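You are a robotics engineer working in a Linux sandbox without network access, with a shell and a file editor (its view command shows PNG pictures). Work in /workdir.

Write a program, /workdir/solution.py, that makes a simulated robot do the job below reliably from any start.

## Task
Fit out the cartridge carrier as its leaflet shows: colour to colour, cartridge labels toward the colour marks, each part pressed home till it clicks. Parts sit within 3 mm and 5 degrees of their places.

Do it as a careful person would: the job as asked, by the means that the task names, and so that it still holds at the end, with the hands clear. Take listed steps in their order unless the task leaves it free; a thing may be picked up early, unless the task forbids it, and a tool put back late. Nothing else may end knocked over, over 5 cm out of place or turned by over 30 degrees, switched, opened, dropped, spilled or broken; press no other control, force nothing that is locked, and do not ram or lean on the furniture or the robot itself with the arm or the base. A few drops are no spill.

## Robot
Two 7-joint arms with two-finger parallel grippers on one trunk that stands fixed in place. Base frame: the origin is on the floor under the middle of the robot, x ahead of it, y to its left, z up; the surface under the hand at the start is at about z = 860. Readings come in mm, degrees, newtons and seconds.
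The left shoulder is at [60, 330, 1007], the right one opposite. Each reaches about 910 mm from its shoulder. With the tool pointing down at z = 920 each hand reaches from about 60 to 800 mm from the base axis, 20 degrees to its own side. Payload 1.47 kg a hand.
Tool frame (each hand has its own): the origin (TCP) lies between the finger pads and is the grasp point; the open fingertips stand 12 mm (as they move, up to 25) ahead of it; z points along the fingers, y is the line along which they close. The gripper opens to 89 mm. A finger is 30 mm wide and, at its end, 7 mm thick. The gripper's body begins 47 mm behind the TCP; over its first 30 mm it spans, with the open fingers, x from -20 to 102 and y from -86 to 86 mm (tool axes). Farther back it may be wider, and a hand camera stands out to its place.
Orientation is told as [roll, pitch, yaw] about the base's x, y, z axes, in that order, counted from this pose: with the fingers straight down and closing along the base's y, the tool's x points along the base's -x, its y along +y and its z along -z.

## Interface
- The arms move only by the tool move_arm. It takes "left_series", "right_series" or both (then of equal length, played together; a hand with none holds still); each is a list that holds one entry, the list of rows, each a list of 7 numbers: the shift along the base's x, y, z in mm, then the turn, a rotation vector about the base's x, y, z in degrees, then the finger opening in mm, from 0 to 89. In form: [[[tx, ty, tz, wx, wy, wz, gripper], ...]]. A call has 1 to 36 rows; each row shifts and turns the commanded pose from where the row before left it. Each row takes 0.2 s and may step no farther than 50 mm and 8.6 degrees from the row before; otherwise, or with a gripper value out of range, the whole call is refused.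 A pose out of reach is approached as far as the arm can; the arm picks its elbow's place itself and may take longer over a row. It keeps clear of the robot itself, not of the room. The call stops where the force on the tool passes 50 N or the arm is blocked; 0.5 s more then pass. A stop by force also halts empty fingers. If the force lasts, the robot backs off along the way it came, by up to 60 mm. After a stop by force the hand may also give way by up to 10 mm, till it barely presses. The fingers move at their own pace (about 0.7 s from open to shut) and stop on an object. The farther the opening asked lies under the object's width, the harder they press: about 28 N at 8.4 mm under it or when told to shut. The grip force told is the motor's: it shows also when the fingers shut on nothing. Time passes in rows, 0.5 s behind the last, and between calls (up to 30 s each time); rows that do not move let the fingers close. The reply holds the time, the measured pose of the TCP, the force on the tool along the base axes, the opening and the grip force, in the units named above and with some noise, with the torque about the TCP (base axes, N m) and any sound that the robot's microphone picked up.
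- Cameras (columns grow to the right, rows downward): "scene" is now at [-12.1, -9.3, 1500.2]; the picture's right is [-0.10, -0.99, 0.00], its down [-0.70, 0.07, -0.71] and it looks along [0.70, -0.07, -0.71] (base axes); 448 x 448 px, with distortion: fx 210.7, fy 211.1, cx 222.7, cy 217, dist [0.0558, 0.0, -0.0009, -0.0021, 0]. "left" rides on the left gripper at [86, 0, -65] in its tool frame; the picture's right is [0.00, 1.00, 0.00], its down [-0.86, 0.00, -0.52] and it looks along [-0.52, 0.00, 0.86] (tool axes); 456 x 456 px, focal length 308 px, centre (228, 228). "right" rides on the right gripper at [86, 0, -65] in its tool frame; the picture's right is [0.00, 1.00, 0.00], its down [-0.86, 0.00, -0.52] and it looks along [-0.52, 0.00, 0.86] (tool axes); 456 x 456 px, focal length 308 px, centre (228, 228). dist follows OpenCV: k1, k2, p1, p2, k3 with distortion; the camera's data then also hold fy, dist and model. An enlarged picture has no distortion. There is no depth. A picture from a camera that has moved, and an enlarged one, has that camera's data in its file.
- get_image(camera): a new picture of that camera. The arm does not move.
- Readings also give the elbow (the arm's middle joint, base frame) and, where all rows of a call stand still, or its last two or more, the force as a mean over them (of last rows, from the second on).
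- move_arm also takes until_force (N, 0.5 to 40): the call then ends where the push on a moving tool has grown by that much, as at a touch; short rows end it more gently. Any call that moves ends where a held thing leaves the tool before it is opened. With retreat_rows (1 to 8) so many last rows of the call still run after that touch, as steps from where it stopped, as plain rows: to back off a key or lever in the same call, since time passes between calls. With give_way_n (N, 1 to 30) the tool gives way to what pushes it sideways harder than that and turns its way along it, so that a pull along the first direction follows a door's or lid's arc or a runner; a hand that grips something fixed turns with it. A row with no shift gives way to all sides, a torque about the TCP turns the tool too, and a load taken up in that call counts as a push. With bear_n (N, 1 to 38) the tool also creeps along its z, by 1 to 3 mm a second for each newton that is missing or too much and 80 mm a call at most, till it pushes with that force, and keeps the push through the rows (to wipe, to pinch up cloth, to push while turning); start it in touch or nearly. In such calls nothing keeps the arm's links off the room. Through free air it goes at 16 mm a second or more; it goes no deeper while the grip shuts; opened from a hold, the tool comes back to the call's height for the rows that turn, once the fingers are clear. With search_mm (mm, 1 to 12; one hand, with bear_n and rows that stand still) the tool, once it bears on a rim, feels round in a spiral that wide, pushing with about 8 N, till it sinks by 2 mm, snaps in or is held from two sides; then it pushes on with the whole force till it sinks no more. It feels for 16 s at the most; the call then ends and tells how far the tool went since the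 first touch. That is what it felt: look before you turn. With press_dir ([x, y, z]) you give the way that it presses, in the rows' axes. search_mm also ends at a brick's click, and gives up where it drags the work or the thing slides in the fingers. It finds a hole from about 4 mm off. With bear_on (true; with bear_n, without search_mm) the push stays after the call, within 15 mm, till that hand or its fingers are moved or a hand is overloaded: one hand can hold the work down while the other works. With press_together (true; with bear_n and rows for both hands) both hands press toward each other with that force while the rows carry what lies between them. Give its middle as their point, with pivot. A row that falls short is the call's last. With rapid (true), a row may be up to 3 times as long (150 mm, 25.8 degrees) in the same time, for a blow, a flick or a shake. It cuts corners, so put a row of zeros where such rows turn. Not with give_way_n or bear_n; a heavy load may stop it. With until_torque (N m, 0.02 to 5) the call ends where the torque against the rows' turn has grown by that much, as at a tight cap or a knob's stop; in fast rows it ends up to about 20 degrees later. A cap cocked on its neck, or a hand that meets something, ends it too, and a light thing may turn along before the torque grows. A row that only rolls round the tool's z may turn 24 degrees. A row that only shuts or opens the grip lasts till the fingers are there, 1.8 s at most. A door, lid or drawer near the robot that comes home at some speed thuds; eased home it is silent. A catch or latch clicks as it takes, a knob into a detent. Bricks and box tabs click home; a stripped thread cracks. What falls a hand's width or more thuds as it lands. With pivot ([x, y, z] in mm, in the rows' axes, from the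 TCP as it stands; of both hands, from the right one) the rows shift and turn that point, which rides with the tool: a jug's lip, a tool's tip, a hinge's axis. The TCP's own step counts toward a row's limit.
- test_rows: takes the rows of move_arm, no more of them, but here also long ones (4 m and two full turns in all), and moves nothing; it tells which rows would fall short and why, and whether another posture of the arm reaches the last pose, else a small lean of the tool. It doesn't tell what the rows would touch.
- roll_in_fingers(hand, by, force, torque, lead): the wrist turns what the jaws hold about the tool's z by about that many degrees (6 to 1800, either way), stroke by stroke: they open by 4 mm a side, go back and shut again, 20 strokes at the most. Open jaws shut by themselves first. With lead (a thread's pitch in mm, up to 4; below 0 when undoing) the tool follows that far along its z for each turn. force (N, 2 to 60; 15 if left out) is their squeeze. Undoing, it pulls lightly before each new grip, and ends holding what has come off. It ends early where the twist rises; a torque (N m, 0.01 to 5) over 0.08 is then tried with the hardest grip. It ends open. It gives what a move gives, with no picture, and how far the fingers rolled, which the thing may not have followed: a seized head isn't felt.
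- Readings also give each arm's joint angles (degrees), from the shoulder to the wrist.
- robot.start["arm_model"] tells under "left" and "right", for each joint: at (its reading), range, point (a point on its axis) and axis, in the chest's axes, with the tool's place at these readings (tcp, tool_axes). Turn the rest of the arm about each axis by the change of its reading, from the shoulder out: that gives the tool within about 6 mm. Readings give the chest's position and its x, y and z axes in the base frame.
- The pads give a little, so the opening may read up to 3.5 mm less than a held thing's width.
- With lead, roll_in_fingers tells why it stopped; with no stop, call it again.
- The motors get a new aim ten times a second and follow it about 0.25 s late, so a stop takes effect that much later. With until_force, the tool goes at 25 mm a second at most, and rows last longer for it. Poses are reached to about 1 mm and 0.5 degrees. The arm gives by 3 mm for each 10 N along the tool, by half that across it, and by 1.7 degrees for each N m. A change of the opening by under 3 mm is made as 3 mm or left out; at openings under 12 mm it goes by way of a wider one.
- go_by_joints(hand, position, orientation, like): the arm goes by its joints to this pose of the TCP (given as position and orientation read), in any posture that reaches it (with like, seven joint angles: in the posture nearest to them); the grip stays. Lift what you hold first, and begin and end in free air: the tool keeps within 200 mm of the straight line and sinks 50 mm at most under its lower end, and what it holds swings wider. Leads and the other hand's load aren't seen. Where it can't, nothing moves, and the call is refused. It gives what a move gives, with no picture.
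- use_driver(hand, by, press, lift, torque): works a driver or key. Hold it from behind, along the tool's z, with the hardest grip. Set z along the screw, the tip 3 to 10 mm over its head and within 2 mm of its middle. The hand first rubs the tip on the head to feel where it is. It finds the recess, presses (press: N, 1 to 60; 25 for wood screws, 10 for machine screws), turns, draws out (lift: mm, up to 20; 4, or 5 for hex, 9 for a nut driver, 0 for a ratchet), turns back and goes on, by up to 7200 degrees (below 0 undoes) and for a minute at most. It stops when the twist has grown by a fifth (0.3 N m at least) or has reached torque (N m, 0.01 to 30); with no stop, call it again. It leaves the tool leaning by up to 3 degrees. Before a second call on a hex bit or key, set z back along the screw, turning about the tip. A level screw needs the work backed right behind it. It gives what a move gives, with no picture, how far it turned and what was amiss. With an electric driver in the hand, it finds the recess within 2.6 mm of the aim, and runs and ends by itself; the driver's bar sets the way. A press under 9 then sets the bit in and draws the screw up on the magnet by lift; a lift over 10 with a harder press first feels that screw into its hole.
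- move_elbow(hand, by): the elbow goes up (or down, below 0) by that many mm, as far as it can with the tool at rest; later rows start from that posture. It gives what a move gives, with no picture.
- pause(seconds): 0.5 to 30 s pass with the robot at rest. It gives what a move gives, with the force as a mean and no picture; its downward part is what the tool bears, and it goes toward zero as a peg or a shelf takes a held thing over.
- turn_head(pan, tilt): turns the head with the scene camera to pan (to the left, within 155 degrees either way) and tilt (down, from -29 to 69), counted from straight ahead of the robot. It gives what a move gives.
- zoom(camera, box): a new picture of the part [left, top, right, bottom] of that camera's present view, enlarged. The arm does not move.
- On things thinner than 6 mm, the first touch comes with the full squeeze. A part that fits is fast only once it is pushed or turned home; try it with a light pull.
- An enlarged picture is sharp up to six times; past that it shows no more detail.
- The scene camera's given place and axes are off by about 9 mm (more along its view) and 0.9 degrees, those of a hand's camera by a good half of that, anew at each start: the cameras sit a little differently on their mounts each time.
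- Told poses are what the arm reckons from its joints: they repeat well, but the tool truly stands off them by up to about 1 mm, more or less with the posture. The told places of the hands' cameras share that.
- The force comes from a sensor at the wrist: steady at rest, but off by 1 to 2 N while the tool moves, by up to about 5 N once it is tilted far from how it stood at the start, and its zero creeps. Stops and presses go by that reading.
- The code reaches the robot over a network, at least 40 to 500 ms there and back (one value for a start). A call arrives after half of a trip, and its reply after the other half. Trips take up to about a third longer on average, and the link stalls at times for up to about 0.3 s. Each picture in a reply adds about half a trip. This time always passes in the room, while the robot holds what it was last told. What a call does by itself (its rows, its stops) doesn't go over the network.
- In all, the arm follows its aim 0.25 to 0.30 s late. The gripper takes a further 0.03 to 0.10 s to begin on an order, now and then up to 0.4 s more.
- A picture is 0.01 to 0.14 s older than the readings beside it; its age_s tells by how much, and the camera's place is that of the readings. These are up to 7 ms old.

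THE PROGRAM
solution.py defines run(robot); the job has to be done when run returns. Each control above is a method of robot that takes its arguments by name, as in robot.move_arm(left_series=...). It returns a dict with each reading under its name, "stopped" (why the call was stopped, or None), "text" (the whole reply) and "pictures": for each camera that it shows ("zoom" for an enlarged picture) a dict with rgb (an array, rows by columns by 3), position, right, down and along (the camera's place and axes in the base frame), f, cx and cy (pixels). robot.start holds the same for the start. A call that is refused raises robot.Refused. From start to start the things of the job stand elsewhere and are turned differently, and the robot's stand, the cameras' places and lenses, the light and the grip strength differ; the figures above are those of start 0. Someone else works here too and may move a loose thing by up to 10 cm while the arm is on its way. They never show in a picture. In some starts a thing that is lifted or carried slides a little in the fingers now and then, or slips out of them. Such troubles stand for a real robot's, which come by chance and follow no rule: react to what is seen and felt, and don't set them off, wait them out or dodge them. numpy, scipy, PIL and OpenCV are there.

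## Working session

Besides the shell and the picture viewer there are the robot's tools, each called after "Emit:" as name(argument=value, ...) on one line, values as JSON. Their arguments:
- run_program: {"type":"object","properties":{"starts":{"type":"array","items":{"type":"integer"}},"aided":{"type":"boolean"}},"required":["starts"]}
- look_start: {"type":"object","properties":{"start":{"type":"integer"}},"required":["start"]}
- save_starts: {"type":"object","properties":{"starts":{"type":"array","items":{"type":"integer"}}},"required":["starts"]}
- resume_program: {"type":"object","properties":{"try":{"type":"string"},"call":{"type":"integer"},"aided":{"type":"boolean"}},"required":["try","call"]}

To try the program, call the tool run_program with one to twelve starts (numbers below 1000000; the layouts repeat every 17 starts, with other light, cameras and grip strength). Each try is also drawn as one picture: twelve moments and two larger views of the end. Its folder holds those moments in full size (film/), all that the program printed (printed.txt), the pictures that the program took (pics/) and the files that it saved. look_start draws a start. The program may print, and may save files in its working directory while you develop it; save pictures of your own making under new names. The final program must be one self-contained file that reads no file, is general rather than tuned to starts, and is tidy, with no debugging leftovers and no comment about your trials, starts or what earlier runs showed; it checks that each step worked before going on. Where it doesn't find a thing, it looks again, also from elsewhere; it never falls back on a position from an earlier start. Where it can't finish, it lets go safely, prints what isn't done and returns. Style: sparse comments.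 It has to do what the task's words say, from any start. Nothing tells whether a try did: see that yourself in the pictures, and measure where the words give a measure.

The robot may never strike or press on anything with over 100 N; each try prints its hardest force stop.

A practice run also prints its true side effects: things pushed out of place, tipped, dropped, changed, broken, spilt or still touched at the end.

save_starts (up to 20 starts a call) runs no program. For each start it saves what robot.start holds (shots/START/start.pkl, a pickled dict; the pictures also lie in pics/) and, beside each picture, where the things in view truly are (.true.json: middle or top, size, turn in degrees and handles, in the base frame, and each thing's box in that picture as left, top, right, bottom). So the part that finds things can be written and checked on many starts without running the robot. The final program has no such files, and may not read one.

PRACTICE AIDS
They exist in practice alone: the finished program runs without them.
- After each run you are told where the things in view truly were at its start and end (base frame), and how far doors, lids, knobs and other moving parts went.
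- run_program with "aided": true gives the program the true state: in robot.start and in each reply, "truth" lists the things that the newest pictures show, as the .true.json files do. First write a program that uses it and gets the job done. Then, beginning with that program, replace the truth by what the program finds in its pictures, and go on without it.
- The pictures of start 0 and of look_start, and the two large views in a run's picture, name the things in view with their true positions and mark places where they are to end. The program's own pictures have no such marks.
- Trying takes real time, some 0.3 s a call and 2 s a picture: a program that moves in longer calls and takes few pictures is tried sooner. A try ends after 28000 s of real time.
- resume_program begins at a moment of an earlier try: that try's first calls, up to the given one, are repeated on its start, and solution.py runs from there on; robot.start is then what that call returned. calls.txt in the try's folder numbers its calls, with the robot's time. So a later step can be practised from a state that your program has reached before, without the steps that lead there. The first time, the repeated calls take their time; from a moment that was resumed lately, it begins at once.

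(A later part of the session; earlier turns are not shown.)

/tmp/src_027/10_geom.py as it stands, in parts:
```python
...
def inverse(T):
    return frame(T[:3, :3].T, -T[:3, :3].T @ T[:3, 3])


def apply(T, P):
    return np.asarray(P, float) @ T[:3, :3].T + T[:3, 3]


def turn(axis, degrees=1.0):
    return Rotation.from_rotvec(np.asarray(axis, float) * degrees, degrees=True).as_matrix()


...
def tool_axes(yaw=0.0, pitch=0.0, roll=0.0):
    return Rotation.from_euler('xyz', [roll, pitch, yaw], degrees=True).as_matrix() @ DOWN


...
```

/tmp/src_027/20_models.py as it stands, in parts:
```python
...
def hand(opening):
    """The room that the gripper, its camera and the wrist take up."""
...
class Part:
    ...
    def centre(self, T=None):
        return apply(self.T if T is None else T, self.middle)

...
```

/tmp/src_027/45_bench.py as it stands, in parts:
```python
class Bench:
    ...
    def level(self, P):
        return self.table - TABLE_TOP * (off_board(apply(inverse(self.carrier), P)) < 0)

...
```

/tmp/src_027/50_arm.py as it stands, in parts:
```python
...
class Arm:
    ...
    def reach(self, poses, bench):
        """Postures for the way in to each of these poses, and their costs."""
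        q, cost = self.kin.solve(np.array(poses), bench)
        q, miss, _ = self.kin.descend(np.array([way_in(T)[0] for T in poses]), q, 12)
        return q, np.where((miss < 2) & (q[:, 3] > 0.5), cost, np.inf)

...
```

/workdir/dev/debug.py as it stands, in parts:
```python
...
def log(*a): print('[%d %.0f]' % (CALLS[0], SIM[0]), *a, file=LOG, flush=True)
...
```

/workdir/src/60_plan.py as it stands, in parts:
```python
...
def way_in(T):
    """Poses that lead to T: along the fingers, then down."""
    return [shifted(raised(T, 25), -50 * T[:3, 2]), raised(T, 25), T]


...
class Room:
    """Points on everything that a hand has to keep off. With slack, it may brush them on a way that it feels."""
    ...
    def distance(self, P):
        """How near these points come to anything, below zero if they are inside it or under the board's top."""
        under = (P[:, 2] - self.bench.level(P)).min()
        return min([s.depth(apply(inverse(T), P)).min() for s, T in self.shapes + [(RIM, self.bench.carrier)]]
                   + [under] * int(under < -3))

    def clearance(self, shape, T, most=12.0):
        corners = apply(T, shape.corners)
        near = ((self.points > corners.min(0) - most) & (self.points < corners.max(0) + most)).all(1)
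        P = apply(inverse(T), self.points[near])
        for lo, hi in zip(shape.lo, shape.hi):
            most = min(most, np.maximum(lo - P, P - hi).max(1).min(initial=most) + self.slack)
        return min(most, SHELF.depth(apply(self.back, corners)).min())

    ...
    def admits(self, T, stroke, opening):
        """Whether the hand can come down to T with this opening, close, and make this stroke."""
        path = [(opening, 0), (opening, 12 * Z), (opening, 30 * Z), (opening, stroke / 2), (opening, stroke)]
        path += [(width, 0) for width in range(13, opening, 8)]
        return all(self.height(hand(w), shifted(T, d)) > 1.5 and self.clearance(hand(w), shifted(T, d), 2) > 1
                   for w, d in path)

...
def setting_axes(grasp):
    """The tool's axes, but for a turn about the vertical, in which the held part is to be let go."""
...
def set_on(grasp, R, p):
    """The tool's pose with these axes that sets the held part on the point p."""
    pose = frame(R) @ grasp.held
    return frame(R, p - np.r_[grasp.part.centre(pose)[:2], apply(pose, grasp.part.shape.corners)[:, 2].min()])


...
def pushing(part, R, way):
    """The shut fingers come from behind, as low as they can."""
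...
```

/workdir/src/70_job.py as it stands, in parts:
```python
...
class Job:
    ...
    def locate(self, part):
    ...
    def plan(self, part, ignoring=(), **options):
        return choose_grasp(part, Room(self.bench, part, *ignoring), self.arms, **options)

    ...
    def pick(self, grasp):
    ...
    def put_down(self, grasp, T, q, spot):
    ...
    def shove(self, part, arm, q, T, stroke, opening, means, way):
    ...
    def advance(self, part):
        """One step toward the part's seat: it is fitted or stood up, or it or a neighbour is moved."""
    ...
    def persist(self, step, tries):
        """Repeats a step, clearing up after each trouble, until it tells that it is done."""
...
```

```bash
cd /workdir; cat dev/inject.py; cat dev/barflip.py; cat dev/nook.py; cat dev/debug.py; cat dev/build.sh; cat dev/sum.sh; cat dev/lg.sh
```

```text
RNG = [None]; DROPPED = set(); STAGE = [None]
_go = Arm.go
def go(self, poses):
    g = self.load
    if g and STAGE[0] == 'insert' and g.part.name not in DROPPED and len(poses) > 6:
        DROPPED.add(g.part.name)
        if RNG[0].random() < {'bar': 0.6, 'head': 0.6, 'sensor': 0.6, 'connector': 0.5}.get(g.part.kind, 0.35):
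            k = len(poses) - int(RNG[0].integers(3, 7))
            _go(self, poses[:max(k, 1)]); self.let_go(); self.asked = min(89., g.width + 25.)
            _go(self, poses[max(k, 1):max(k, 1) + 1]); g.part.T = self.T @ g.held
            log('  INJECT', g.part.name, apply(inverse(JOB[0].bench.carrier), g.part.centre()))
            raise Trouble('injected slip')
    return _go(self, poses)
Arm.go = go
_insert = Job.insert
def insert(self, g):
    STAGE[0] = 'insert'
    try: _insert(self, g)
    finally: STAGE[0] = None
Job.insert = insert
def MAIN(job):
    RNG[0] = np.random.default_rng(int(abs(job.right.T[:3, 3]).sum() * 10) + SEED)
    job.persist(job.set_up, 3)
    for part in job.bench.parts:
        if not job.persist(lambda: job.advance(part), 14):
            log('GIVEN UP', part.name, job.trouble); print('given up', part.name, job.trouble)
            if part.kind != 'connector': break
    job.persist(job.withdraw, 3)
SEED = 11

def MAIN(job):
    job.persist(job.set_up, 3)
    bar = job.bench.parts[-1]; bar.up = -Z
    print(job.persist(lambda: job.advance(bar), 14), job.trouble)
    job.persist(job.withdraw, 3)
half=int(sys.argv[1]); rng=np.random.default_rng(3); arms=[Arm(Fake(0),h) for h in ('left','right')]; res=[]
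for k in range(int(sys.argv[2])):
    b=Bench(frame(None,[(571,-65,866),(621,-115,866)][k//2%2])); i=7+k%5
    for p in b.parts[:i]: p.seated=True
    part=b.parts[i]; room=Room(b,part); side=rng.choice([1,1,-1]); y=rng.uniform(-70,90); stand=rng.random()<0.15
    R=turn(Z,rng.uniform(0,360))@(np.eye(3) if stand else turn(X,94)); gapmm=rng.choice([0.3,0.3,3])
    for x in np.arange(70,30,-0.5):
        T=frame(R,[side*x,y,0]-R@part.middle); T[2,3]-=apply(T,part.shape.corners)[:,2].min(); T=b.carrier@T
        if room.distance(apply(T,part.shape.skin))<gapmm: break
        part.T=T
    if k%2!=half: continue
    out=[]; start=np.int32(part.centre(inverse(b.carrier)@part.T)); t0=time.time()
    for step in range(4):
        g=r=None
        for slack in (0,1.2):
            room=Room(b,part,slack=slack); g=choose_grasp(part,room,arms,*[['shift']]*(slack>0))
            if g: break
            r=choose_shove(part,room,arms)
            if r: break
        if g: out.append('G'+'~'*(slack>0)); break
        if not r: out.append('NOWAY'); break
        out.append(r[-2].__name__[:4]+'~'*(slack>0)); part.was.append(part.centre()); part.sent.append(part.centre()+r[-1]); part.T=shifted(part.T,r[-1])
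    res.append(out[-1][0]=='G')
    if out!=['G']: print(k,start[:2],np.round(R[:2,2],1),*out,end=' | ',flush=True)
print(sum(res),'of',len(res))


# ---- debug wrapper (dev only)
import pickle, time, traceback
np.set_printoptions(suppress=True, precision=1, linewidth=200)
LOG = open('log.txt', 'w'); N = [0]; T0 = time.time(); CALLS = [0]; SIM=[0]
def log(*a): print('[%d %.0f]' % (CALLS[0], SIM[0]), *a, file=LOG, flush=True)
class Spy:
    def __init__(s, r): s.r = r; s.start = r.start; s.Refused = r.Refused
    def __getattr__(s, k):
        f = getattr(s.r, k)
        def g(**a):
            try: out = f(**a)
            except s.Refused as e: log('   REFUSED', k, str(e)[:200]); raise
            CALLS[0] += 1; SIM[0] = out.get('time', SIM[0])
            if k == 'move_arm' and (out['stopped'] or 'heard' in out['text'] or 'short' in out['text'] or VERBOSE[0]):
                h = 'left' if 'left_series' in a else 'right'
                extra = [l for l in out['text'].splitlines() if not l.startswith(('left_', 'right_', 'chest', 'head,', 'head pan', 'time', 'left joints', 'right joints', 'truth'))]
                log('   move', h[0], {x: a[x] for x in a if 'series' not in x}, np.array(out[h + '_position']), 'F', np.array(out[h + '_ft_force']), 'w', out[h + '_width'], 'g', out[h + '_grip_force'], '|', ' '.join(extra)[:260])
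            TR[0] = out.get('truth', TR[0]) if out.get('pictures') else TR[0]
            if k == 'go_by_joints': log('   by_joints', a['hand'], np.array(a['position']))
            return out
        return g
VERBOSE = [False]; TR = [None]
def tname(p): return {'head':'print head','sensor':'strip sensor','bar':'clamp bar'}.get(p.kind) or (p.colour+(' tube connector' if p.kind=='connector' else ' cartridge'))
def true_of(part, T):
    th = TR[0]; th = th.get('things', th) if isinstance(th, dict) else th
    for t in th or []:
        if t['name'] == tname(part): return 'true-est %s tilt %s/%.0f' % (np.array(t['centre']) - apply(T, Z * part.size[2] / 2), t.get('tilt'), np.degrees(np.arccos(np.clip(T[2, 2], -1, 1))))
    return ''
def show(x):
    if isinstance(x, Part): return x.name
    if isinstance(x, Arm): return x.hand
    if isinstance(x, Grasp): return '<%s %s %s w%d o%s at %s lean %.0f yaw %.0f>' % (x.aim, x.part.name, x.arm and x.arm.hand, x.width, x.opening, x.T[:3, 3], norm(lean_and_yaw(x.T)[0]), lean_and_yaw(x.T)[1])
    if isinstance(x, np.ndarray) and x.shape == (4, 4): return 'T%s z%s' % (x[:3, 3], np.round(x[:3, 2], 2).tolist())
    if isinstance(x, (tuple, list)): return '(' + ', '.join(show(v) for v in x[:6]) + ')'
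    if isinstance(x, (float, np.floating)): return '%.2f' % x
    if isinstance(x, (Room, View)): return ''
    if callable(x): return x.__name__
    return str(x)
def trace(owner, name, pre=False, post=True, verbose=False):
    f = getattr(owner, name) if not isinstance(owner, dict) else owner[name]
    def g(*a, **k):
        b = a if isinstance(owner, dict) else a[1:]
        if pre: log(name, *[show(x) for x in b])
        old = VERBOSE[0]; VERBOSE[0] = verbose or old
        try: r = f(*a, **k)
        except Trouble as e:
            if not getattr(e, 'told', 0): log('TROUBLE in', name, e); e.told = 1
            raise
        finally: VERBOSE[0] = old
        if post: log(' ', name, *([] if pre else [show(x) for x in b if isinstance(x, Part)]), '->', show(r))
        return r
    if isinstance(owner, dict): owner[name] = g
    else: setattr(owner, name, g)
def snapshot():
    j = JOB[0]; b = j.bench
    return dict(mounts={a.hand: a.mount for a in j.arms}, asked={a.hand: a.asked for a in j.arms}, working=j.working and j.working.hand,
                carrier=b.carrier, parts={p.name: (p.T, p.seated) for p in b.parts}, cloths=[np.stack([c.lo, c.hi], 2).reshape(-1, 6) for c in b.cloths],
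                load={a.hand: a.load and dict(aim=a.load.aim, part=a.load.part.name, T=a.load.T, width=a.load.width, held=a.load.held) for a in j.arms})
def restore(j, s):
    b = j.bench; j.seen = b.carrier = s["carrier"]; b.table = b.carrier[2, 3] + TABLE_TOP
    b.cloths = [Shape(c, step=4) for c in s['cloths']]
    for p in b.parts: p.T, p.seated = s['parts'][p.name]
    for a in j.arms:
        a.mount, a.asked, l = s['mounts'][a.hand], s['asked'][a.hand], s['load'][a.hand]
        if a.hand == s['working']: j.working = a
        if l:
            a.load = Grasp(l['aim'], next(p for p in b.parts if p.name == l['part']), np.eye(4), l['T'], l['width']); a.load.held, a.load.arm = l['held'], a
_picture = Arm.picture
def picture(self, *a, **k):
    v = _picture(self, *a, **k); N[0] += 1
    b = JOB[0].bench
    pickle.dump(dict(rgb=v.rgb, position=v.told[:3,3], right=v.told[:3,0], down=v.told[:3,1], along=v.told[:3,2], f=v.f, cx=v.c[0]+.5, cy=v.c[1]+.5, hand=self.hand, width=self.width, T=self.T, mount=self.mount, carrier=b.carrier, truth=TR[0], call=CALLS[0], state=snapshot(), load=self.load and (self.load.part.name, self.load.held, self.load.aim), parts={p.name: (p.T, p.seated) for p in b.parts}), open('v%03d.pkl' % N[0], 'wb'))
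    log('   pic', N[0], self.hand[0]); return v
Arm.picture = picture
_fit = fit
def fit(shape, T, views, *a, **k):
    U, m = _fit(shape, T, views, *a, **k)
    if VERBOSE[0] and shape is CARRIER: log('   fit carrier', '%.2f' % m, np.round(gap(T, U), 2).tolist())
    return U, m
_sh = sight_held
def sight_held(shape, held, view):
    m, H = _sh(shape, held, view); part = next(p for p in JOB[0].bench.parts if p.shape is shape)
    log('   held pic', N[0], '%.2f' % m, part.centre(H) - part.centre(held), gap(held, H)[3:], true_of(part, view.tool @ H)); return m, H
_ins = Job.inspect
def inspect(self, part, *a):
    r = _ins(self, part, *a); log('  inspect', part.name, r, 'pic', N[0], part.centre(), np.round(part.T[:3, 2], 1).tolist(), true_of(part, part.T)); return r
Job.inspect = inspect
_read = Arm.read
def read(self, reply):
    load = getattr(self, 'load', None)
    try: return _read(self, reply)
    except Trouble: log('  SLIP', load.part.name, load.aim, 'part at', load.part.centre(), 'tool y', np.round(self.T[:3,1],2).tolist(), 'z', np.round(self.T[:3,2],2).tolist(), 'secs since grip %.1f' % (SIM[0] - GRIP[0])); raise
    finally:
        if not load: GRIP[0] = SIM[0]
Arm.read = read; GRIP = [0]
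_press = Job.press
def press(self, grasp, goal):
    r = _press(self, grasp, goal); log('  PRESS', grasp.part.name, grasp.arm.clicked, 'off goal', gap(goal, grasp.arm.T)); return r
Job.press = press
for n in ('find_board', 'blocker', 'set_up'): trace(Job, n)
for n in ('survey', 'locate', 'pick', 'put_down', 'travel', 'recover', 'shove'): trace(Job, n, n != 'travel', False)
trace(Job, 'advance', False, False)
trace(Job, 'insert', True, False, True)
trace(Finder, 'recognise')
_tr = Tumbled.recognise
def tr(self, *a):
    s, T = _tr(self, *a); log('  tumbled', self.part.name, 'pic', N[0], len(self.views), '%.2f' % s, self.part.centre(T), true_of(self.part, T)); return s, T
Tumbled.recognise = tr
_se = Bench.search
def se(self, part, views, finder=Finder, likely=()):
    r = _se(self, part, views, finder, likely); log('  search', finder.__name__, part.name, ' '.join('%.2f %s' % (s, np.int32(part.centre(T))) for s, T in r[:3])); return r
Bench.search = se
for n in ('register', 'sight_fingers', 'choose_place', 'choose_shove'): trace(globals(), n)
JOB = [None]
def MAIN(job): job.run()
def run(robot):
    JOB[0] = job = Job(Spy(robot))
    try: MAIN(job)
    except Exception: log(traceback.format_exc()); print(traceback.format_exc()[-400:])
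    print('seated', sum(p.seated for p in job.bench.parts), 'calls', CALLS[0], 'sim', SIM[0], 'real %.0f' % (time.time() - T0))
_weigh = Arm.weigh
def weigh(self):
    r = _weigh(self); log('   weigh', r); return r
Arm.weigh = weigh
#!/bin/bash
cd /workdir; if [ "$1" = final ]; then cat src/*.py > solution.py; else cat src/*.py dev/debug.py $1 > solution.py; fi; python3 -c "import ast;ast.parse(open('solution.py').read())"; wc -l solution.py
#!/bin/bash
# sum.sh NNN [regex] : troubles of a batch
for d in /workdir/runs/$1_*; do echo "== $(basename $d)"; grep -E "${2:-TROUBLE|SLIP|INJECT|REFUSED|Trace|GIVEN|\] shove|PRESS.*False}" $d/log.txt | grep -v 'slipped out\|injected slip' | sed -e 's/tool y.*secs/secs/' -e 's/TROUBLE in //' -e 's/^\[\([0-9]*\) [0-9]*\] */\1 /' -e 's/  */ /g' | cut -c1-${W:-70} | awk '{k=$0; sub(/^[0-9]* /,"",k); if(k==p){c++} else {if(c)printf " x%d", c+1; c=0; printf "%s%s", (NR>1?"; ":""), $0}; p=k} END{if(c)printf " x%d", c+1; print ""}'; done
#!/bin/bash
# lg.sh RUN [from] [to] : compact log
grep -v ' pic [0-9]* [lr]$' /workdir/runs/$1/log.txt | grep -v -e recognise -e ' register ' | awk -v a=${2:-0} -v b=${3:-99999} '{n=substr($1,2)+0} /^\[/{last=n} last>=a && last<=b' | sed -e 's/stopped in row \([0-9]*\) ([a-z]* hand): the force on the tool changed.*/TOUCH/' -e "s/{'until_force': \([0-9]*\)}/uf\1/" -e "s/{'bear_n': \([0-9]*\), 'search_mm.*\]}/search\1/" -e 's/; the commanded pose.*//' -e 's/  */ /g' | cut -c1-${W:-200}
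```

```bash
cd /workdir; cat src/20_models.py; cat src/50_arm.py
```

```text
# ---------------------------------------------------------------- the hand, the carrier and the parts

def tip(opening):
    """How far the fingertips stand ahead of the TCP."""
    return np.sqrt(55.0 ** 2 - (opening / 2 - 9) ** 2) - 29.9


def fingers(opening):
    t, y = tip(opening), opening / 2
    parts = [(15, 0, 7, 39, 0), (8, 7, 13.5, 52, 9), (8, 3, 20, 56, 38), (15, 5, 24, 90, 42), (8, 5, 60, 90, 52)]
    return Shape([(-w, w, s * (y + a), s * (y + b), t - z0, t - z1) for s in (-1, 1) for w, a, b, z0, z1 in parts])


def finger_lines(opening):
    """The fingers' outline as the hand's camera sees it, in the form of Shape.outline."""
    lines = [((15.86, 6.85, -6), (15.86, 6.85, -15), -Y), ((15.65, 2.5, -2.72), (15.65, 6.5, -2.72), -X - Z),
             ((10, 0, -1.82), (-10, 0, -1.82), Y), ((-14.32, 0, -7), (-14.32, 0, -33), Y),
             ((6.2, 8.5, -10.22), (6.2, 12, -10.22), -X - Z), ((8.02, 13.78, -19), (8.02, 13.78, -36), -Y)]
    return np.array([np.r_[(p + [0, opening / 2, tip(opening)]) * m, unit(np.subtract(b, a)) * m, n * m, 1, 1]
                     for m in np.array([[1, 1, 1], [1, -1, 1]]) for a, b, n in lines for p in np.linspace(a, b, 12)])


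@lru_cache(100)
def hand(opening):
    """The room that the gripper, its camera and the wrist take up."""
    t, y = tip(opening), opening / 2
    steps = [(8.5, 0, 3), (11.5, 3, 7), (14.5, 7, 16), (18.5, 16, 26), (24, 26, 40), (30, 40, 50), (38, 50, 70),
             (53 - opening / 9, 58 + opening / 10, 100)]
    return Shape([(-15, 15, s * y, s * (y + thick), t - a, t - b) for s in (-1, 1) for thick, a, b in steps]
                 + [(-25, 25, -50, 50, -47, -70), (-38, 38, -50, 50, -70, -110), (-56, -30, -18, 18, -79, -116),
                    (25, 104, -22, 22, -47, -100), (-46, 46, -46, 46, -110, -250)])


def walls(x, y, dx, dy, z0, z1, t=3):
    return [(x - dx - t, x - dx, y - dy - t, y + dy + t, z0, z1), (x + dx, x + dx + t, y - dy - t, y + dy + t, z0, z1),
            (x - dx, x + dx, y - dy - t, y - dy, z0, z1), (x - dx, x + dx, y + dy, y + dy + t, z0, z1)]


# Carrier axes: from the middle of its underside, x away from the colour marks, y toward the black slot.
SLOTS = {'black': 57, 'grey': 32, 'blue': 11, 'pink': -10, 'yellow': -31}
FLOOR, LEDGE, WALL, POST = 3, 20, 39, 64.5
CARRIER = Shape(
    [(-37, 37, -95, 95, 0, FLOOR)] + walls(-5, 15, 25.5, 55.5, FLOOR, WALL)
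    + walls(-5, 15, 14.4, 22.4, FLOOR, 9) + walls(-5, -77, 8.4, 10.4, FLOOR, 12)
    + [(x, x + 6, -40.5, 70.5, FLOOR, LEDGE) for x in (-30.5, 14.5)]
    + [(x, x + 6, y - 1, y + 1, LEDGE, 37.5) for x in (-30.5, 14.5) for y in (-20.5, 0.5, 21.5, 42.5)]
    + [(-23, -11, y - 6, y + 6, FLOOR, POST) for y in (-52, 82)],
    [(-17, y, *c) for y in (-52, 82) for c in ((POST, 73, 3, 3), (73, 74, 3, 2))], bevel=0.4, step=2.0, pale=True)

NEST = Shape([(a * 38, a * 43, b * 81, b * 101, 0, 9) for a in (-1, 1) for b in (-1, 1)]
             + [(x, x + 20, b * 96, b * 101, 0, 9) for x in (-43, -10, 23) for b in (-1, 1)]
             + [(38, 43, -10, 10, 0, 9), (26, 36, -58, 92, FLOOR, 15)])
BOARD, BOARD_SIZE, TABLE_TOP = np.array([-25, 15]), np.array([125, 310]), -6
RIM = Shape(walls(*BOARD, *BOARD_SIZE - 4, TABLE_TOP, 3.5, 4))
NEAR_EDGE = 245
SHELF = Shape([(200, 400, -700, 700, 62, 400)])
SHELF_EDGE = np.linspace([200, -700, 62], [200, 700, 62], 200)

# Parts have the carrier's axes when seated, and their origin in the middle of their underside.
NIPPLE = 13.0
HALF_TURNS = [np.eye(3)] + [turn(a, 180) for a in (X, Y, Z)]


class Part:
    """rests: the ways its body can lie; flips: turns that leave its body's outline as it is."""

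    def __init__(self, kind, colour, shape, seat, rests, flips=HALF_TURNS[:1], face=None):
        self.kind, self.colour, self.shape, shape.colour = kind, colour, shape, colour
        self.name = f'{colour} {kind}'
        self.seat, self.rests, self.flips = frame(None, seat), rests, flips
        self.face = face or shape
        self.size = np.ptp(shape.corners, axis=0)
        self.middle = Z * (22 if kind == 'cartridge' else self.size[2] / 2)
        self.small = self.size.max() < 30
        self.T, self.up, self.seated, self.doubted = None, Z, False, None
        self.was, self.sent, self.missed = [], [], []

    def centre(self, T=None):
        return apply(self.T if T is None else T, self.middle)

    def flipped(self, T, R):
        return T @ frame(R, self.middle - R @ self.middle)


def cartridge(colour):
    t = 13 if colour == 'black' else 9
    body = [(-25, 25, -t, t, 0, 44)]
    shape = Shape(body, [(NIPPLE, 0, 44, 51, 3.5, 3.5), (NIPPLE, 0, 51, 52, 3.5, 2.7)], bevel=0.4)
    return Part('cartridge', colour, shape, (-5, SLOTS[colour], LEDGE), [turn(X, 90), np.eye(3), turn(Y, 90)],
                HALF_TURNS, Shape(body))


def connector(colour):
    steps = (0, 13, 6.5, 6.5), (13, 14, 6.5, 5.7), (14, 18, 2.1, 2.1), (18, 25, 2.9, 1.8)
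    return Part('connector', colour, Shape(cones=[(0, 0, *s) for s in steps], step=0.8),
                (NIPPLE - 5, SLOTS[colour], LEDGE + 44), [turn(X, 94), turn(X, 63), np.eye(3)])


def circle(y, z, r):
    return [(r * np.cos(t), y + r * np.sin(t), z) for t in np.arange(16) * np.pi / 8]


def kit():
    """The parts in the leaflet's order."""
    label = [([(-12.2, -20.3, 16), (12.2, -20.3, 16), (12.2, 20.3, 16), (-12.2, 20.3, 16)], Z)]
    dots = [(circle(7.5 * i, 16, 2.3), Z) for i in range(-2, 3)]
    head = Shape([(-14, 14, -22, 22, 0, 16)], paint=label + dots, bevel=0.6)
    seams = [([(s * 8, -10, 16), (s * 8, 10, 16)], s * X) for s in (-1, 1)]
    sensor = Shape([(-8, 8, -10, 10, 0, 16), (-8, -2, -10, 10, 16, 24), (2, 8, -10, 10, 16, 24)],
                   paint=seams, bevel=0.4, step=1.0)
    holes = [(circle(y, z, 3.5), Z * np.sign(z - 6)) for y in (-67, 67) for z in (0, 12)]
    bar = Shape([(-7, 7, -76, 76, 0, 12)], paint=holes, bevel=0.4, step=2.5)
    return ([Part('head', 'amber', head, (-5, 15, FLOOR), [np.eye(3)],
                  face=Shape([(-12.2, 12.2, -20.3, 20.3, 15, 16)])),
             Part('sensor', 'orange', sensor, (-5, -77, FLOOR), [turn(Y, 90), np.eye(3), turn(X, 90)], HALF_TURNS[:2],
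                  Shape([(-8, 8, -10, 10, 0, 24)]))]
            + [cartridge(c) for c in SLOTS] + [connector(c) for c in SLOTS]
            + [Part('bar', 'white', bar, (-17, 15, POST), [np.eye(3), turn(Y, 90)])])


# ---------------------------------------------------------------- arms

class Trouble(Exception):
    """A step went wrong in a way that a fresh look and another go may mend."""


class Jammed(Exception):
    """Going on would do harm."""


class Kinematics:
    REST = np.radians([20, 10, 0, 90, 0, 85, 0])
    WEIGHT = np.array([0.5, 0.5, 0.8, 0.2, 0.8, 0.3, 0.2])

    def __init__(self, model, chest):
        self.at, self.limit = np.radians(model['at']), np.radians(model['range'])
        self.point = apply(chest, model['point'])
        self.axis = unit(np.array(model['axis']) @ chest[:3, :3].T)
        self.tool = chest @ frame(Rotation.from_matrix(np.array(model['tool_axes']).T).as_matrix(), model['tcp'])
        self.cross = np.array([np.cross(np.eye(3), a) for a in self.axis])
        self.shoulder, elbow, wrist = self.point[1::2]
        self.span, self.wrist = norm(elbow - self.shoulder) + norm(wrist - elbow), apply(inverse(self.tool), wrist)

    def within_reach(self, T):
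        """The pose, drawn toward the shoulder if it lies beyond the stretched arm."""
        s = apply(inverse(T), self.shoulder)
        beyond = np.hypot(norm(s[:2]) - norm(self.wrist[:2]), s[2] - self.wrist[2]) - self.span + 6
        return shifted(T, 1.15 * max(beyond, 0) * unit((self.shoulder - T[:3, 3]) * [1, 1, 0]))

    def forward(self, q):
        """Tool poses, joint points and joint axes for rows of joint angles."""
        n = len(q)
        R, t = np.tile(np.eye(3), (n, 1, 1)), np.zeros((n, 3))
        P, A, T = np.zeros((n, 7, 3)), np.zeros((n, 7, 3)), np.tile(np.eye(4), (n, 1, 1))
        for j, K in enumerate(self.cross):
            d = (q[:, j] - self.at[j])[:, None, None]
            P[:, j], A[:, j] = R @ self.point[j] + t, R @ self.axis[j]
            R = R @ (np.eye(3) + np.sin(d) * K + (1 - np.cos(d)) * (K @ K))
            t = P[:, j] - R @ self.point[j]
        T[:, :3, :3], T[:, :3, 3] = R, t
        return T @ self.tool, P, A

    def descend(self, goals, q, rounds=36):
        middle, half = self.limit.mean(1), np.ptp(self.limit, axis=1) / 2
        for i in range(rounds):
            T, P, A = self.forward(q)
            twist = Rotation.from_matrix(goals[:, :3, :3] @ T[:, :3, :3].transpose(0, 2, 1)).as_rotvec()
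            e = np.c_[(goals - T)[:, :3, 3] / 300, twist]
            Jt = np.concatenate([np.cross(A, T[:, None, :3, 3] - P) / 300, A], 2)
            J = Jt.transpose(0, 2, 1)
            ease = -(0.5 * ((q - middle) / half) ** 7 + 0.25 * self.WEIGHT * (q - self.REST)) * (i < rounds - 7)
            dq = Jt @ np.linalg.solve(J @ Jt + 2e-3 * np.eye(6), e[..., None] - J @ ease[..., None])
            dq = dq[..., 0] + ease
            q = np.clip(q + dq / np.maximum(1, 2 * np.abs(dq).max(1))[:, None], *self.limit.T)
        return q, 300 * norm(e), P

    def solve(self, goals, bench):
        """The easiest posture for each tool pose, and its cost (infinite where there is none)."""
        seeds = self.REST + np.radians([[0, 0, 0, 0, a, 0, b] for a in (-50, 50) for b in (-120, 0, 120)])
        n, m = len(goals), len(seeds)
        q, miss, P = self.descend(np.repeat(goals, m, 0), np.tile(seeds, (n, 1)))
        room = np.degrees(np.minimum(q - self.limit[:, 0], self.limit[:, 1] - q))
        cost = (self.WEIGHT * (q - self.REST) ** 2).sum(1) + (np.maximum(40 - room, 0) ** 2).sum(1) / 150
        bad = (miss > 2) | (room.min(1) < 12) | (q[:, 3] < 0.6) | (np.abs(q[:, 5]) < 0.25)
        wrist = P[:, 5]
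        bad |= (P[:, 3, 2] < bench.table + 200) | (wrist[:, 2] < bench.table + 105) | (wrist[:, 0] < 235)
        bad |= apply(inverse(bench.carrier), P[:, 4:])[..., 0].max(1) > SHELF.lo[0, 0] - 50
        cost = np.where(bad, np.inf, cost).reshape(n, m)
        best = np.arange(n), cost.argmin(1)
        return q.reshape(n, m, 7)[best], cost[best]


class Arm:
    def __init__(self, robot, hand):
        self.robot, self.hand = robot, hand
        self.side = 1 if hand == 'left' else -1
        chest = frame(np.array(robot.start['chest axes']).T, robot.start['chest position'])
        self.kin = Kinematics(robot.start['arm_model'][hand], chest)
        self.mount = np.eye(4)
        self.asked = 89.0
        self.load, self.clicked = None, False
        self.read(robot.start)

    def read(self, reply):
        roll, pitch, yaw = reply[self.hand + '_orientation']
        self.T = frame(tool_axes(yaw, pitch, roll), reply[self.hand + '_position'])
        self.q = np.radians(reply[self.hand + '_joint angles'])
        self.width = reply[self.hand + '_width']
        self.clicked |= 'snap' in reply.get('text', '')
        if self.load and self.width < self.load.width - 6:
            self.let_go()
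            raise Trouble('it slipped out of the fingers')
        return reply

    def let_go(self):
        if self.load:
            part = self.load.part
            part.T, self.load = self.T @ self.load.held, None
            part.up = part.T[:3, 2]

    def play(self, steps, **options):
        rows = [[*map(float, s), float(self.asked)] for s in steps]
        for i in range(0, len(rows), 36):
            reply = self.read(self.robot.move_arm(**{self.hand + '_series': [rows[i:i + 36]]}, **options))
            if reply['stopped']:
                break
        return reply

    def follow(self, poses, step=35.0, rest=0, **options):
        steps, last = [], self.T
        for T in poses:
            d = gap(last, T)
            n = int(max(norm(d[:3]) / step, norm(d[3:]) / 8)) + 1
            steps += [d / n] * n
            last = T
        return self.play(steps + [np.zeros(6)] * rest, **options)

    def go(self, poses):
        """A move through free air."""
        return self.follow(poses, step=30 if self.load else 45)

    def bear(self, force, rows, **options):
        """Presses straight down with this force, then eases off."""
        self.play([np.zeros(6)] * rows, bear_n=force, press_dir=[0, 0, -1], **options)
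        self.play([np.r_[-Z, 0, 0, 0]] * 4, until_force=1)

    def weigh(self):
        """The upward force on the tool at rest."""
        return self.read(self.robot.pause(seconds=0.5))[self.hand + '_ft_force'][2]

    def shapes(self):
        """The hand and what it holds, with their poses in the tool's axes."""
        if not self.load:
            return [(hand(max(self.asked, self.width)), np.eye(4))]
        corners = self.load.part.shape.corners
        return [(hand(self.width), np.eye(4)), (Shape([np.c_[corners.min(0), corners.max(0)].ravel()]), self.load.held)]

    def at(self, T):
        miss = gap(self.T, T)
        return norm(miss[:3]) < 3 and norm(miss[3:]) < 2

    def reach(self, poses, bench):
        """Postures for the way in to each of these poses, and their costs."""
        q, cost = self.kin.solve(np.array(poses), bench)
        q, miss, _ = self.kin.descend(np.array([way_in(T)[0] for T in poses]), q, 12)
        return q, np.where((miss < 2) & (q[:, 3] > 0.5), cost, np.inf)

    def spin_to(self, q):
        """How far the tool turns about the vertical on the way to this posture."""
        yaws = np.unwrap([lean_and_yaw(T)[1] for T in self.kin.forward(np.linspace(self.q, q, 16))[0]], period=360)
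        return yaws[-1] - yaws[0]

    def grip(self, opening):
        self.let_go()
        self.asked = float(np.clip(opening, 0, 89))
        return self.play([np.zeros(6)] * 2)

    def by_joints(self, T, q):
        angles = Rotation.from_matrix(T[:3, :3] @ DOWN).as_euler('xyz', degrees=True)
        return self.read(self.robot.go_by_joints(hand=self.hand, position=T[:3, 3].tolist(),
                                                 orientation=angles.tolist(), like=np.degrees(q).tolist()))

    def picture(self, zoom=1.0, at=None):
        """A picture enlarged so many times, about the point at or else above the fingers."""
        size = int(456 / min(max(zoom, 1), 6))
        centre = np.array([228.0, 0.0])
        if at is not None:
            d = apply(inverse(self.T @ CAMERA @ self.mount), at)
            centre = 228 + 308 * d[:2] / max(d[2], 1)
        left, top = (int(v) for v in np.clip(centre - size / 2, 0, 456 - size))
        if size == 456:
            picture = self.robot.get_image(camera=self.hand)['pictures'][self.hand]
        else:
            picture = self.robot.zoom(camera=self.hand, box=[left, top, left + size, top + size])['pictures']['zoom']
        return View(dict(picture, position=apply(self.T, CAMERA[:3, 3])), self.hand, self.mount, self.width)
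```

```bash
cd /workdir; cat > dev/nookrun.py <<'EOF'
def stage(job, part, rng):
    b = job.bench
    job.locate(part)
    g = job.plan(part, aims=['shift'])
    if not g: return True
    room = Room(b, part); side = rng.choice([1, 1, -1]); y = rng.uniform(-65, 85); R = setting_axes(g)
    spot = apply(b.carrier, [side * 68, y, 0]); spot[2] = b.level(spot)
    yaws = rng.permutation(np.arange(0, 360, 15))
    Ts = [set_on(g, turn(Z, a) @ R, spot) for a in yaws]
    q, cost = g.arm.reach(Ts, b)
    ok = [k for k, T in enumerate(Ts) if np.isfinite(cost[k]) and cost[k] < 12 and min(room.clearance(hand(g.release), U) for U in way_in(T)) > 4]
    if not ok: log('STAGE no place'); return True
    job.pick(g); job.put_down(g, Ts[ok[0]], q[ok[0]], spot)
    skin = apply(part.T, part.shape.skin); d = -side * b.carrier[:3, 0]
    far = next(s for s in np.arange(0, 60, 0.5) if room.distance(skin + s * d) < 0.3)
    way = d * (far + 1.5)
    plans = [next((p for p in pushing(part, turn(l) @ tool_axes(a), way) if room.admits(*p)), None) for l in (0 * Z, -14 * Y) for a in range(0, 360, 90)]
    plans = [p for p in plans if p]
    if plans:
        q, cost = g.arm.reach([p[0] for p in plans], b); k = cost.argmin()
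        if np.isfinite(cost[k]): job.shove(part, g.arm, q[k], *plans[k], pushing, way)
    part.was, part.sent = [], []
    log('INJECT', part.name, np.int32(apply(inverse(b.carrier), part.centre())), len(plans))
    return True
def MAIN(job):
    rng = np.random.default_rng(int(abs(job.right.T[:3, 3]).sum() * 10) + 5)
    job.persist(job.set_up, 3)
    for part in job.bench.parts:
        if part.kind == 'connector': job.persist(lambda: stage(job, part, rng), 2)
        if not job.persist(lambda: job.advance(part), 14):
            log('GIVEN UP', part.name, job.trouble); print('given up', part.name, job.trouble)
            if part.kind != 'connector': break
    job.persist(job.withdraw, 3)
EOF
dev/build.sh dev/nookrun.py; sed -n 1,60p src/45_bench.py
```

```text
2126 solution.py


class Bench:
    """What is known to lie where."""

    def __init__(self, carrier):
        self.carrier = carrier
        self.table = carrier[2, 3] + TABLE_TOP
        self.parts = kit()
        self.cloths = []

    def level(self, P):
        return self.table - TABLE_TOP * (off_board(apply(inverse(self.carrier), P)) < 0)

    def levels(self, p, radius):
        out = off_board(apply(inverse(self.carrier), p))
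        return [self.table - TABLE_TOP] * int(out < radius) + [self.table] * int(out > -radius)

    def off_carrier(self, p):
        return norm(np.maximum(np.abs(apply(inverse(self.carrier), p)) - CARRIER.hi[0], 0)[:2])

    def pose(self, part):
        return self.carrier @ part.seat if part.seated else part.T

    def others(self, *but):
        placed = [(p.shape, self.pose(p)) for p in self.parts if p not in but and self.pose(p) is not None]
        return placed + [(cloth, self.carrier) for cloth in self.cloths]

    def around(self, p, *but):
        return [(shape, T) for shape, T in self.others(*but) + [(CARRIER, self.carrier)]
                if shape.depth(apply(inverse(T), p[None]))[0] < 130]

    def neighbours(self, part, reach):
        """The loose parts near this one, the nearest first."""
        loose = [(norm(p.centre() - part.centre()), p) for p in self.parts
                 if p is not part and not p.seated and p.T is not None]
        return [p for far, p in sorted(loose, key=first) if far < reach]

    def lay_flat(self, part, T):
        """The pose with a face that nearly lies on the ground laid right on it."""
        if part.kind == 'bar' and T[:3, 2] @ part.up < 0:
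            T = part.flipped(T, turn(Y, 180))
        i = np.abs(T[2, :3]).argmax()
        up = T[:3, i] * np.sign(T[2, i])
        if part.kind == 'connector' and abs(T[2, 2]) < 0.5:
            up = unit(Z - (T[2, 2] + 0.06) * T[:3, 2])
        if up[2] < 0.998:
            return T
        R = turn(np.degrees(np.cross(up, Z))) @ T[:3, :3]
        flat = frame(R, part.centre(T) - R @ part.middle)
        corners = apply(flat, part.shape.corners)
        drop = (corners[:, 2] - self.level(corners)).min()
        return shifted(flat, -drop * Z) if abs(drop) < 2 else T

    def study(self, view):
        view.colours = Colours(view, self.carrier)
        return view

    def find_cloths(self, views):
        xs, ys = np.arange(-360, 220, 5), np.arange(-620, 620, 5)
```

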